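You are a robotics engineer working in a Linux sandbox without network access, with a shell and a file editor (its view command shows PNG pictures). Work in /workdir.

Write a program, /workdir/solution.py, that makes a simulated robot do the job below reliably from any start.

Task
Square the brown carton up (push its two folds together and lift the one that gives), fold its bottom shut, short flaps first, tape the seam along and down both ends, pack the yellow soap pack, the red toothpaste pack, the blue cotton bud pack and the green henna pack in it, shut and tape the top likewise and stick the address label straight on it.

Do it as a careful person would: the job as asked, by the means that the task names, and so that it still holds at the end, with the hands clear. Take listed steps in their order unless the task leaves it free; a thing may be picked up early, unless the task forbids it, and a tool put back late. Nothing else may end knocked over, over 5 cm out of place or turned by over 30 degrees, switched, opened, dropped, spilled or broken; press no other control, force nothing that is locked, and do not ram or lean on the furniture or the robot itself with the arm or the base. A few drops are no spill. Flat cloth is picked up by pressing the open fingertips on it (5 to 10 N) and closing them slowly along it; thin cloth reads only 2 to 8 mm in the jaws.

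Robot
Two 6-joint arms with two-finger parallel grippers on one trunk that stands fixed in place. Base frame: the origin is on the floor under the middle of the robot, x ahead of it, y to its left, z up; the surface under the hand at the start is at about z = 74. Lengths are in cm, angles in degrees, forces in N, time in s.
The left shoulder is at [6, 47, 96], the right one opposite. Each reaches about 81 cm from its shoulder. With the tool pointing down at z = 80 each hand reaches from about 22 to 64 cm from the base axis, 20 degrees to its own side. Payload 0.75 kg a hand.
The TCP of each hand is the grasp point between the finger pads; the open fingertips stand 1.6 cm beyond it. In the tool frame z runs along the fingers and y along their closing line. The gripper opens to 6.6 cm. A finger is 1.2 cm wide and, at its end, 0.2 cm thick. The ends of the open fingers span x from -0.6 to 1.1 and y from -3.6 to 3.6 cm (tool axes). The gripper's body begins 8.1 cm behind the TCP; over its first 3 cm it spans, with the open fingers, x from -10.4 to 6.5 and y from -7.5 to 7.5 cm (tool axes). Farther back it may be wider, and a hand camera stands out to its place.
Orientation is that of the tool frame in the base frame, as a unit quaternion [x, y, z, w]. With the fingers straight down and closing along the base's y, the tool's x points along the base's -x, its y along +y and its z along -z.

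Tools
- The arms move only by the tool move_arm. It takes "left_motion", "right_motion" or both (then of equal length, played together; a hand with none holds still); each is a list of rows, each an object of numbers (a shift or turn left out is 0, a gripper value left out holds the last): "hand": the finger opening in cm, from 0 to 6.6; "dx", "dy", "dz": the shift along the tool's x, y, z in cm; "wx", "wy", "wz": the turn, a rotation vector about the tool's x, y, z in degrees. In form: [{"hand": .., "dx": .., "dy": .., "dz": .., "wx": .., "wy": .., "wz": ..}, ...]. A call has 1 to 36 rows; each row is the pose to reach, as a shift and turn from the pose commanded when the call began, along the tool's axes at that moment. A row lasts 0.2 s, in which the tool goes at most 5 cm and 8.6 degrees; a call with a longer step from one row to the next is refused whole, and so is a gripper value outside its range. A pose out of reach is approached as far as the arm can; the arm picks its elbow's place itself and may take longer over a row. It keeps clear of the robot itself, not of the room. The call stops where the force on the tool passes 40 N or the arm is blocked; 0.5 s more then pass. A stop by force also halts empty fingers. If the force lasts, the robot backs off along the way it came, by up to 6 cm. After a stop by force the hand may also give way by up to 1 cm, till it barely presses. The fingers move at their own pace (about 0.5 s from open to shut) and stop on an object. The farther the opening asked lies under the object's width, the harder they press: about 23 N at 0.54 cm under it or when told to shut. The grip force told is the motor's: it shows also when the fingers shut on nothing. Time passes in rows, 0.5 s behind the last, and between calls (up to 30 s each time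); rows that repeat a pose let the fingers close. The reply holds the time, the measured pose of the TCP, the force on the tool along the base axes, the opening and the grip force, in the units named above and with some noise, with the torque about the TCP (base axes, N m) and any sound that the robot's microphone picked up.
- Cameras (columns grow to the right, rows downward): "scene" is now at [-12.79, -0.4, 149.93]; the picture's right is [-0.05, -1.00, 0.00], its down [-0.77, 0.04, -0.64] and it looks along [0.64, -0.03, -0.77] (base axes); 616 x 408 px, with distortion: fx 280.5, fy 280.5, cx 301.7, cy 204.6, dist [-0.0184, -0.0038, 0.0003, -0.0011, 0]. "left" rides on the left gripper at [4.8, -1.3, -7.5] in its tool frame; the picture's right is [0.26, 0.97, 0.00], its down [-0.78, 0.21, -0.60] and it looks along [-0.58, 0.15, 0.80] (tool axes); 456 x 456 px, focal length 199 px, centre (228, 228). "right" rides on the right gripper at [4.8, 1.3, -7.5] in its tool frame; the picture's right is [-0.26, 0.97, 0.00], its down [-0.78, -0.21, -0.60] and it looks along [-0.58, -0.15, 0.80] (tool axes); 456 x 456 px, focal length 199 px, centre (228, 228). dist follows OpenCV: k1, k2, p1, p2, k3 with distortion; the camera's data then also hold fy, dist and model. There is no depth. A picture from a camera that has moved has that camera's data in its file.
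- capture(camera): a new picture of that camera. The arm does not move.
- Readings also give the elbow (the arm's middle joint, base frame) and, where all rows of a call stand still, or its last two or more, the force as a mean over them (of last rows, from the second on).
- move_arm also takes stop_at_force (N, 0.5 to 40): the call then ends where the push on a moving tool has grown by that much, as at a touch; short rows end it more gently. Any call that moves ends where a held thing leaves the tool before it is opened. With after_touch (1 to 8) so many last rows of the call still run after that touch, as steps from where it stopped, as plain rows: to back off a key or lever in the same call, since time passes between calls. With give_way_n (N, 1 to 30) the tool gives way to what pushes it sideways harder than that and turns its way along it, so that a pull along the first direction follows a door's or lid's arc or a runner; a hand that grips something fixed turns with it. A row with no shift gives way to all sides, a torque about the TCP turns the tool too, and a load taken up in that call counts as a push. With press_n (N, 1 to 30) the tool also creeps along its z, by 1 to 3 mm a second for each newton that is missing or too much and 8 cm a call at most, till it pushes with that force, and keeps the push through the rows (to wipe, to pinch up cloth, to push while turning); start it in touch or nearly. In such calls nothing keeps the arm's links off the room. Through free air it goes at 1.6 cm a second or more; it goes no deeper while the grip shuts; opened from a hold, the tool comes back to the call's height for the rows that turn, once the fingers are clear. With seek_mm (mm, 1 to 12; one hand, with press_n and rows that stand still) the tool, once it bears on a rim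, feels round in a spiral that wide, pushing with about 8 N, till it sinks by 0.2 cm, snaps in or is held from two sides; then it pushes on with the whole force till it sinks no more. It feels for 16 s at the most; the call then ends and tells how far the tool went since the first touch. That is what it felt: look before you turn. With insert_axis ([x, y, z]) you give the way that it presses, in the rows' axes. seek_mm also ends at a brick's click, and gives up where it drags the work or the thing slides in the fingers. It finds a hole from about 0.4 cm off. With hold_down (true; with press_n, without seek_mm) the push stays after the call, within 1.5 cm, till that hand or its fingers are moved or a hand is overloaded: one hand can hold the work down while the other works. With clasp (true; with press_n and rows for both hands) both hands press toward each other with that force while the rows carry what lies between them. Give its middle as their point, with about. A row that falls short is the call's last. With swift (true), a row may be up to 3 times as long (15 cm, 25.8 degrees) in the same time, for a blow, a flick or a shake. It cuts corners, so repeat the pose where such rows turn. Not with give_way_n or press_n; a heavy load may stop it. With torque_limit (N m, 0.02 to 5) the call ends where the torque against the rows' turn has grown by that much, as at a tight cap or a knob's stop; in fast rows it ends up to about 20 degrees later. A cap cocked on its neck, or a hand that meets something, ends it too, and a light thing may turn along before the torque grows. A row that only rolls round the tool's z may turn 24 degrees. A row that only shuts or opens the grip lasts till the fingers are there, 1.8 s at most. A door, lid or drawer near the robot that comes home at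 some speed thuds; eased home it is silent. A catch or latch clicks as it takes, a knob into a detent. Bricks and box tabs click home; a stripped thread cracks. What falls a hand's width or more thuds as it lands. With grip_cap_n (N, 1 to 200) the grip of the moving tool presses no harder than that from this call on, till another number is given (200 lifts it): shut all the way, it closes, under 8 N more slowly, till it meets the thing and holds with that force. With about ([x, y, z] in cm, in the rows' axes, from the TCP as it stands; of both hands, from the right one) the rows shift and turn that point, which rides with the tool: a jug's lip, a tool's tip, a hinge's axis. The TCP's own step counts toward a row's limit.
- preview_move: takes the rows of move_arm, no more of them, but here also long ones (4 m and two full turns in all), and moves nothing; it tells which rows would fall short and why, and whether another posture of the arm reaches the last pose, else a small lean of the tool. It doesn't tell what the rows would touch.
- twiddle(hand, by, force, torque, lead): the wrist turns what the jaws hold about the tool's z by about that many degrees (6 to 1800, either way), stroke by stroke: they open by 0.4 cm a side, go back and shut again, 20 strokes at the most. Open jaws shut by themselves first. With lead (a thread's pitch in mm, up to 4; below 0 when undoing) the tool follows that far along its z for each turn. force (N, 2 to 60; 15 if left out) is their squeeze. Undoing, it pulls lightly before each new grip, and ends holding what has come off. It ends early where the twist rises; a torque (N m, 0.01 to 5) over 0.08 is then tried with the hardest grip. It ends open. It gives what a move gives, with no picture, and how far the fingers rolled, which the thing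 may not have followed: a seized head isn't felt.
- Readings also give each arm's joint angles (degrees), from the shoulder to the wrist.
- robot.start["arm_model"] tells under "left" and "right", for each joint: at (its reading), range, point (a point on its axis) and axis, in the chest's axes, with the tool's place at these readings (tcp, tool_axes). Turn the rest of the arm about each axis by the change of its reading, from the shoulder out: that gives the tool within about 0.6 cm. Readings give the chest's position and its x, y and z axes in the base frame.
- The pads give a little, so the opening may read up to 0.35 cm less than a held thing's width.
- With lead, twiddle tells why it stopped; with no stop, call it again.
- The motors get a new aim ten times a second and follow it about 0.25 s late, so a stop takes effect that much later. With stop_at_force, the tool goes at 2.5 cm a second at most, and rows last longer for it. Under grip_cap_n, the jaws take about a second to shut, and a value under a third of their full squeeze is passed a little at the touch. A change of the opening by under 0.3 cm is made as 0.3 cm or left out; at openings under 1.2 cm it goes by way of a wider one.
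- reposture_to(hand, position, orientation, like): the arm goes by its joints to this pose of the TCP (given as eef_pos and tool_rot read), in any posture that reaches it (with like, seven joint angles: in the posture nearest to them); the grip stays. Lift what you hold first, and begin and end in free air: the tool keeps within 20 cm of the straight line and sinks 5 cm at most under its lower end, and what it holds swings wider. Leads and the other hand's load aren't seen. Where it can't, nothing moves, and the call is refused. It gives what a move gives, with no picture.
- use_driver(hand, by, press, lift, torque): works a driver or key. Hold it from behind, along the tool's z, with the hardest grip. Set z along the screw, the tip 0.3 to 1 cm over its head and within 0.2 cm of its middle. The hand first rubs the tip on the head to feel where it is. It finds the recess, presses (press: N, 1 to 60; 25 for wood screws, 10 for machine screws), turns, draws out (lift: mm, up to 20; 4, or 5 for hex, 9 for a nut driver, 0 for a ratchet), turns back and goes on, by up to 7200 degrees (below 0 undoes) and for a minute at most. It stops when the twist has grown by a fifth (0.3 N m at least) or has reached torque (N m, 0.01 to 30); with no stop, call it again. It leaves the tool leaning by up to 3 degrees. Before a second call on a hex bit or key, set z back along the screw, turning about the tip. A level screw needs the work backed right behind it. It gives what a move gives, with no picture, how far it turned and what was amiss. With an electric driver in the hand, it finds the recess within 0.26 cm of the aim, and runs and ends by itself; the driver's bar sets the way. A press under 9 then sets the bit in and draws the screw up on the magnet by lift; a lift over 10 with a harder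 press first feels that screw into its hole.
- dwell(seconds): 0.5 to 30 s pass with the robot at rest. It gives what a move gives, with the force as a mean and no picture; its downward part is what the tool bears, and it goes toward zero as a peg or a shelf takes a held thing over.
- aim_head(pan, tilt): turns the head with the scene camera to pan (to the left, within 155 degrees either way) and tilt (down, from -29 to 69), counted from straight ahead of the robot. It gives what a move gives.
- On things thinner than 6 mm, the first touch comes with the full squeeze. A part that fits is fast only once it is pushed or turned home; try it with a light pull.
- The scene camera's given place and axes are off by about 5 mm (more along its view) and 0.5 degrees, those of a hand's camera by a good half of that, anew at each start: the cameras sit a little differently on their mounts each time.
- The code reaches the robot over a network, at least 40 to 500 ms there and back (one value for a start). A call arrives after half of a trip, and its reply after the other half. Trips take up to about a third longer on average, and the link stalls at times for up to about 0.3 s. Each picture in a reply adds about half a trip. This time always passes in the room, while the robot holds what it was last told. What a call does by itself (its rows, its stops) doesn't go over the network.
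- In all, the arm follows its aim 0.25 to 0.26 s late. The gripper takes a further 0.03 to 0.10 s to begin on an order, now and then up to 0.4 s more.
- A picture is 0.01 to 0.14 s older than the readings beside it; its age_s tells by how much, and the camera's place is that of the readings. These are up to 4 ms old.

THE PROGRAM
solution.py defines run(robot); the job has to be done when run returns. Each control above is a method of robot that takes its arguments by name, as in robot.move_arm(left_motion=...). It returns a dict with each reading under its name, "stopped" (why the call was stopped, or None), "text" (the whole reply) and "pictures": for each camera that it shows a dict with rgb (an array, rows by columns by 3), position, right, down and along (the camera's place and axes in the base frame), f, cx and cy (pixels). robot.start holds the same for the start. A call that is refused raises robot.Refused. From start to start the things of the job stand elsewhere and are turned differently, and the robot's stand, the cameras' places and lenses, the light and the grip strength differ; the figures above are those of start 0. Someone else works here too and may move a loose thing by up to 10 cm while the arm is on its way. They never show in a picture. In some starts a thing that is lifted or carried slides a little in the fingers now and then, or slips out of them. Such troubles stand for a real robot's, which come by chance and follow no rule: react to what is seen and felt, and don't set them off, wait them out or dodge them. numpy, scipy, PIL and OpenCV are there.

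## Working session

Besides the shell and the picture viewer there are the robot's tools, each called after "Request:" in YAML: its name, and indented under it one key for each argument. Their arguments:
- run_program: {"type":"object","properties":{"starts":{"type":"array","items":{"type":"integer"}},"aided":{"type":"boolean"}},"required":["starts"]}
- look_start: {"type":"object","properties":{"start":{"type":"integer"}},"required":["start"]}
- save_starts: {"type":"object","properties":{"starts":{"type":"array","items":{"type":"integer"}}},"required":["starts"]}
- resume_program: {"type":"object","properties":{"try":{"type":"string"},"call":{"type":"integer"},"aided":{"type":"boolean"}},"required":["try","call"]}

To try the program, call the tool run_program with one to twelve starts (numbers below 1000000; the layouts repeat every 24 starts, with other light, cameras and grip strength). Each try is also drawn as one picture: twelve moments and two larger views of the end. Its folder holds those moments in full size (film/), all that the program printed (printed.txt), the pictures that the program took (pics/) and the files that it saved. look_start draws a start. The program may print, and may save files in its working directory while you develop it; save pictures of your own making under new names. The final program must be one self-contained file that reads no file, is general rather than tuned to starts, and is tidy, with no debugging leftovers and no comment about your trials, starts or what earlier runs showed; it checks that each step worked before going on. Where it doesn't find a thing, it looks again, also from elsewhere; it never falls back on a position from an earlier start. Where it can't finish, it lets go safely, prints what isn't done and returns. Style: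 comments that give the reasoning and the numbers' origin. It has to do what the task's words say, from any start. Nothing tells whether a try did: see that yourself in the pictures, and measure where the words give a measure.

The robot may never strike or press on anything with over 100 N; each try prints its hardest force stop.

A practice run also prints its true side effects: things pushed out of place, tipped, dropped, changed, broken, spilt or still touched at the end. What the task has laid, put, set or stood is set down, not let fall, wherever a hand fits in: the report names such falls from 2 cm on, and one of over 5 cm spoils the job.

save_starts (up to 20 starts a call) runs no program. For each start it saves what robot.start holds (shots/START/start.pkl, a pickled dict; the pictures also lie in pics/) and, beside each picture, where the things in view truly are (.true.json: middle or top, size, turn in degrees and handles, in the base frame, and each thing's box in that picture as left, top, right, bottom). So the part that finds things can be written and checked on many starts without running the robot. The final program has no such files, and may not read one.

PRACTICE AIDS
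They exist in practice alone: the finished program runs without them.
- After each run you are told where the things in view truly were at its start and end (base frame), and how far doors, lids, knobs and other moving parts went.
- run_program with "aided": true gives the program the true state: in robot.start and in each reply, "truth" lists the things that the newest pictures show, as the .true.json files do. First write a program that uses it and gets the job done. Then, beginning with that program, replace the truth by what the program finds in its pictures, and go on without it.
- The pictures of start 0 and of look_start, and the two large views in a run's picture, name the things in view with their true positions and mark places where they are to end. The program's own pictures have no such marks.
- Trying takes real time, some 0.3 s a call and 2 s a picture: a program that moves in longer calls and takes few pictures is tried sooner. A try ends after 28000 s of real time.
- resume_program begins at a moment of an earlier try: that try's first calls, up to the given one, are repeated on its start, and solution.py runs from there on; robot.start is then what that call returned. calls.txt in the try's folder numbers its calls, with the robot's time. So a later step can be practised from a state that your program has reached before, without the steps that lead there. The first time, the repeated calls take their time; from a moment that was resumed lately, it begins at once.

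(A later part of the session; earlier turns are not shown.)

View /workdir/runs/096_start150/film.png

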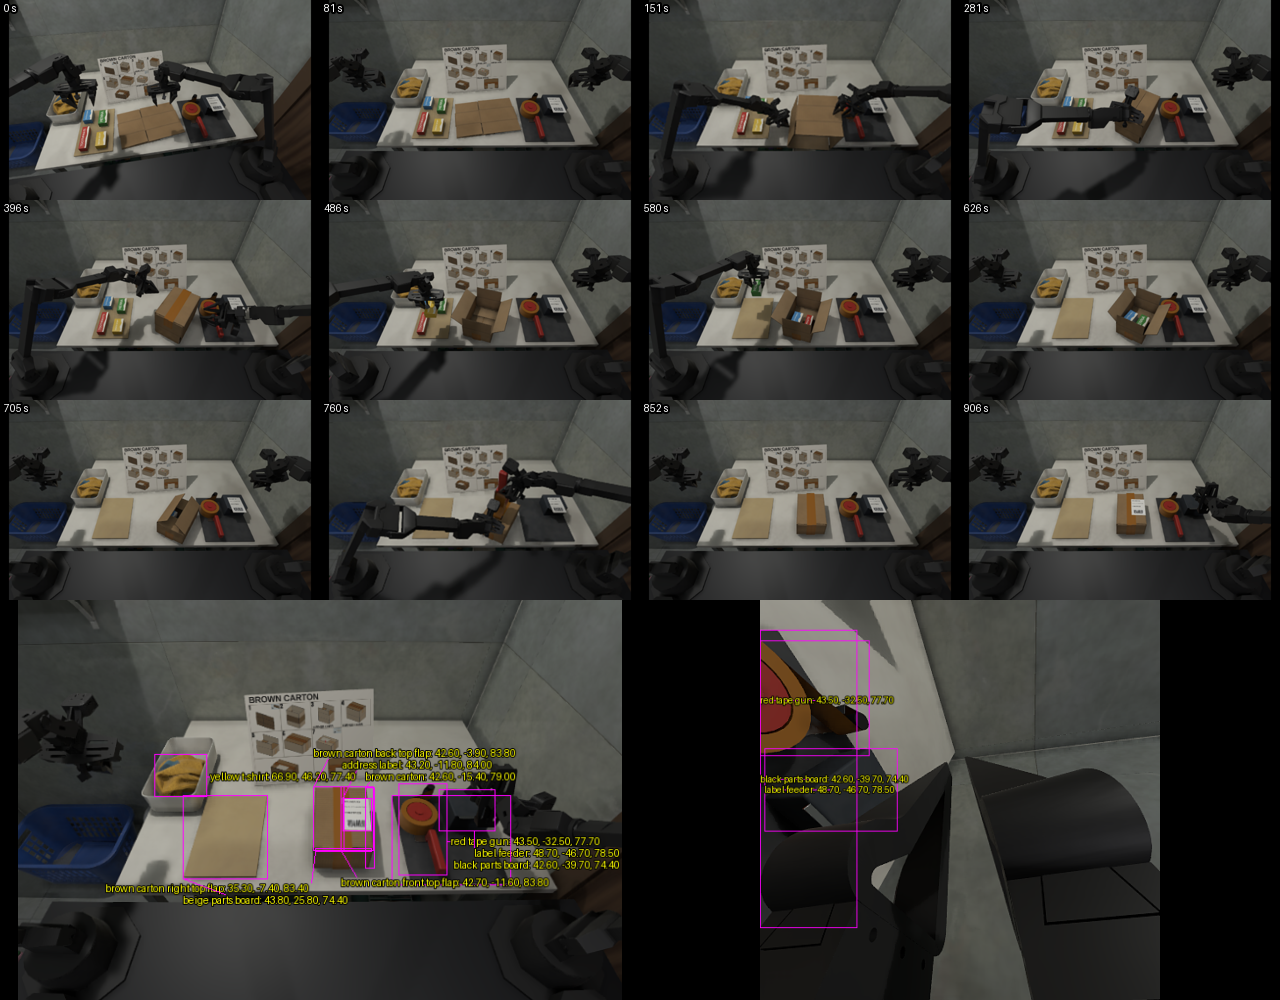

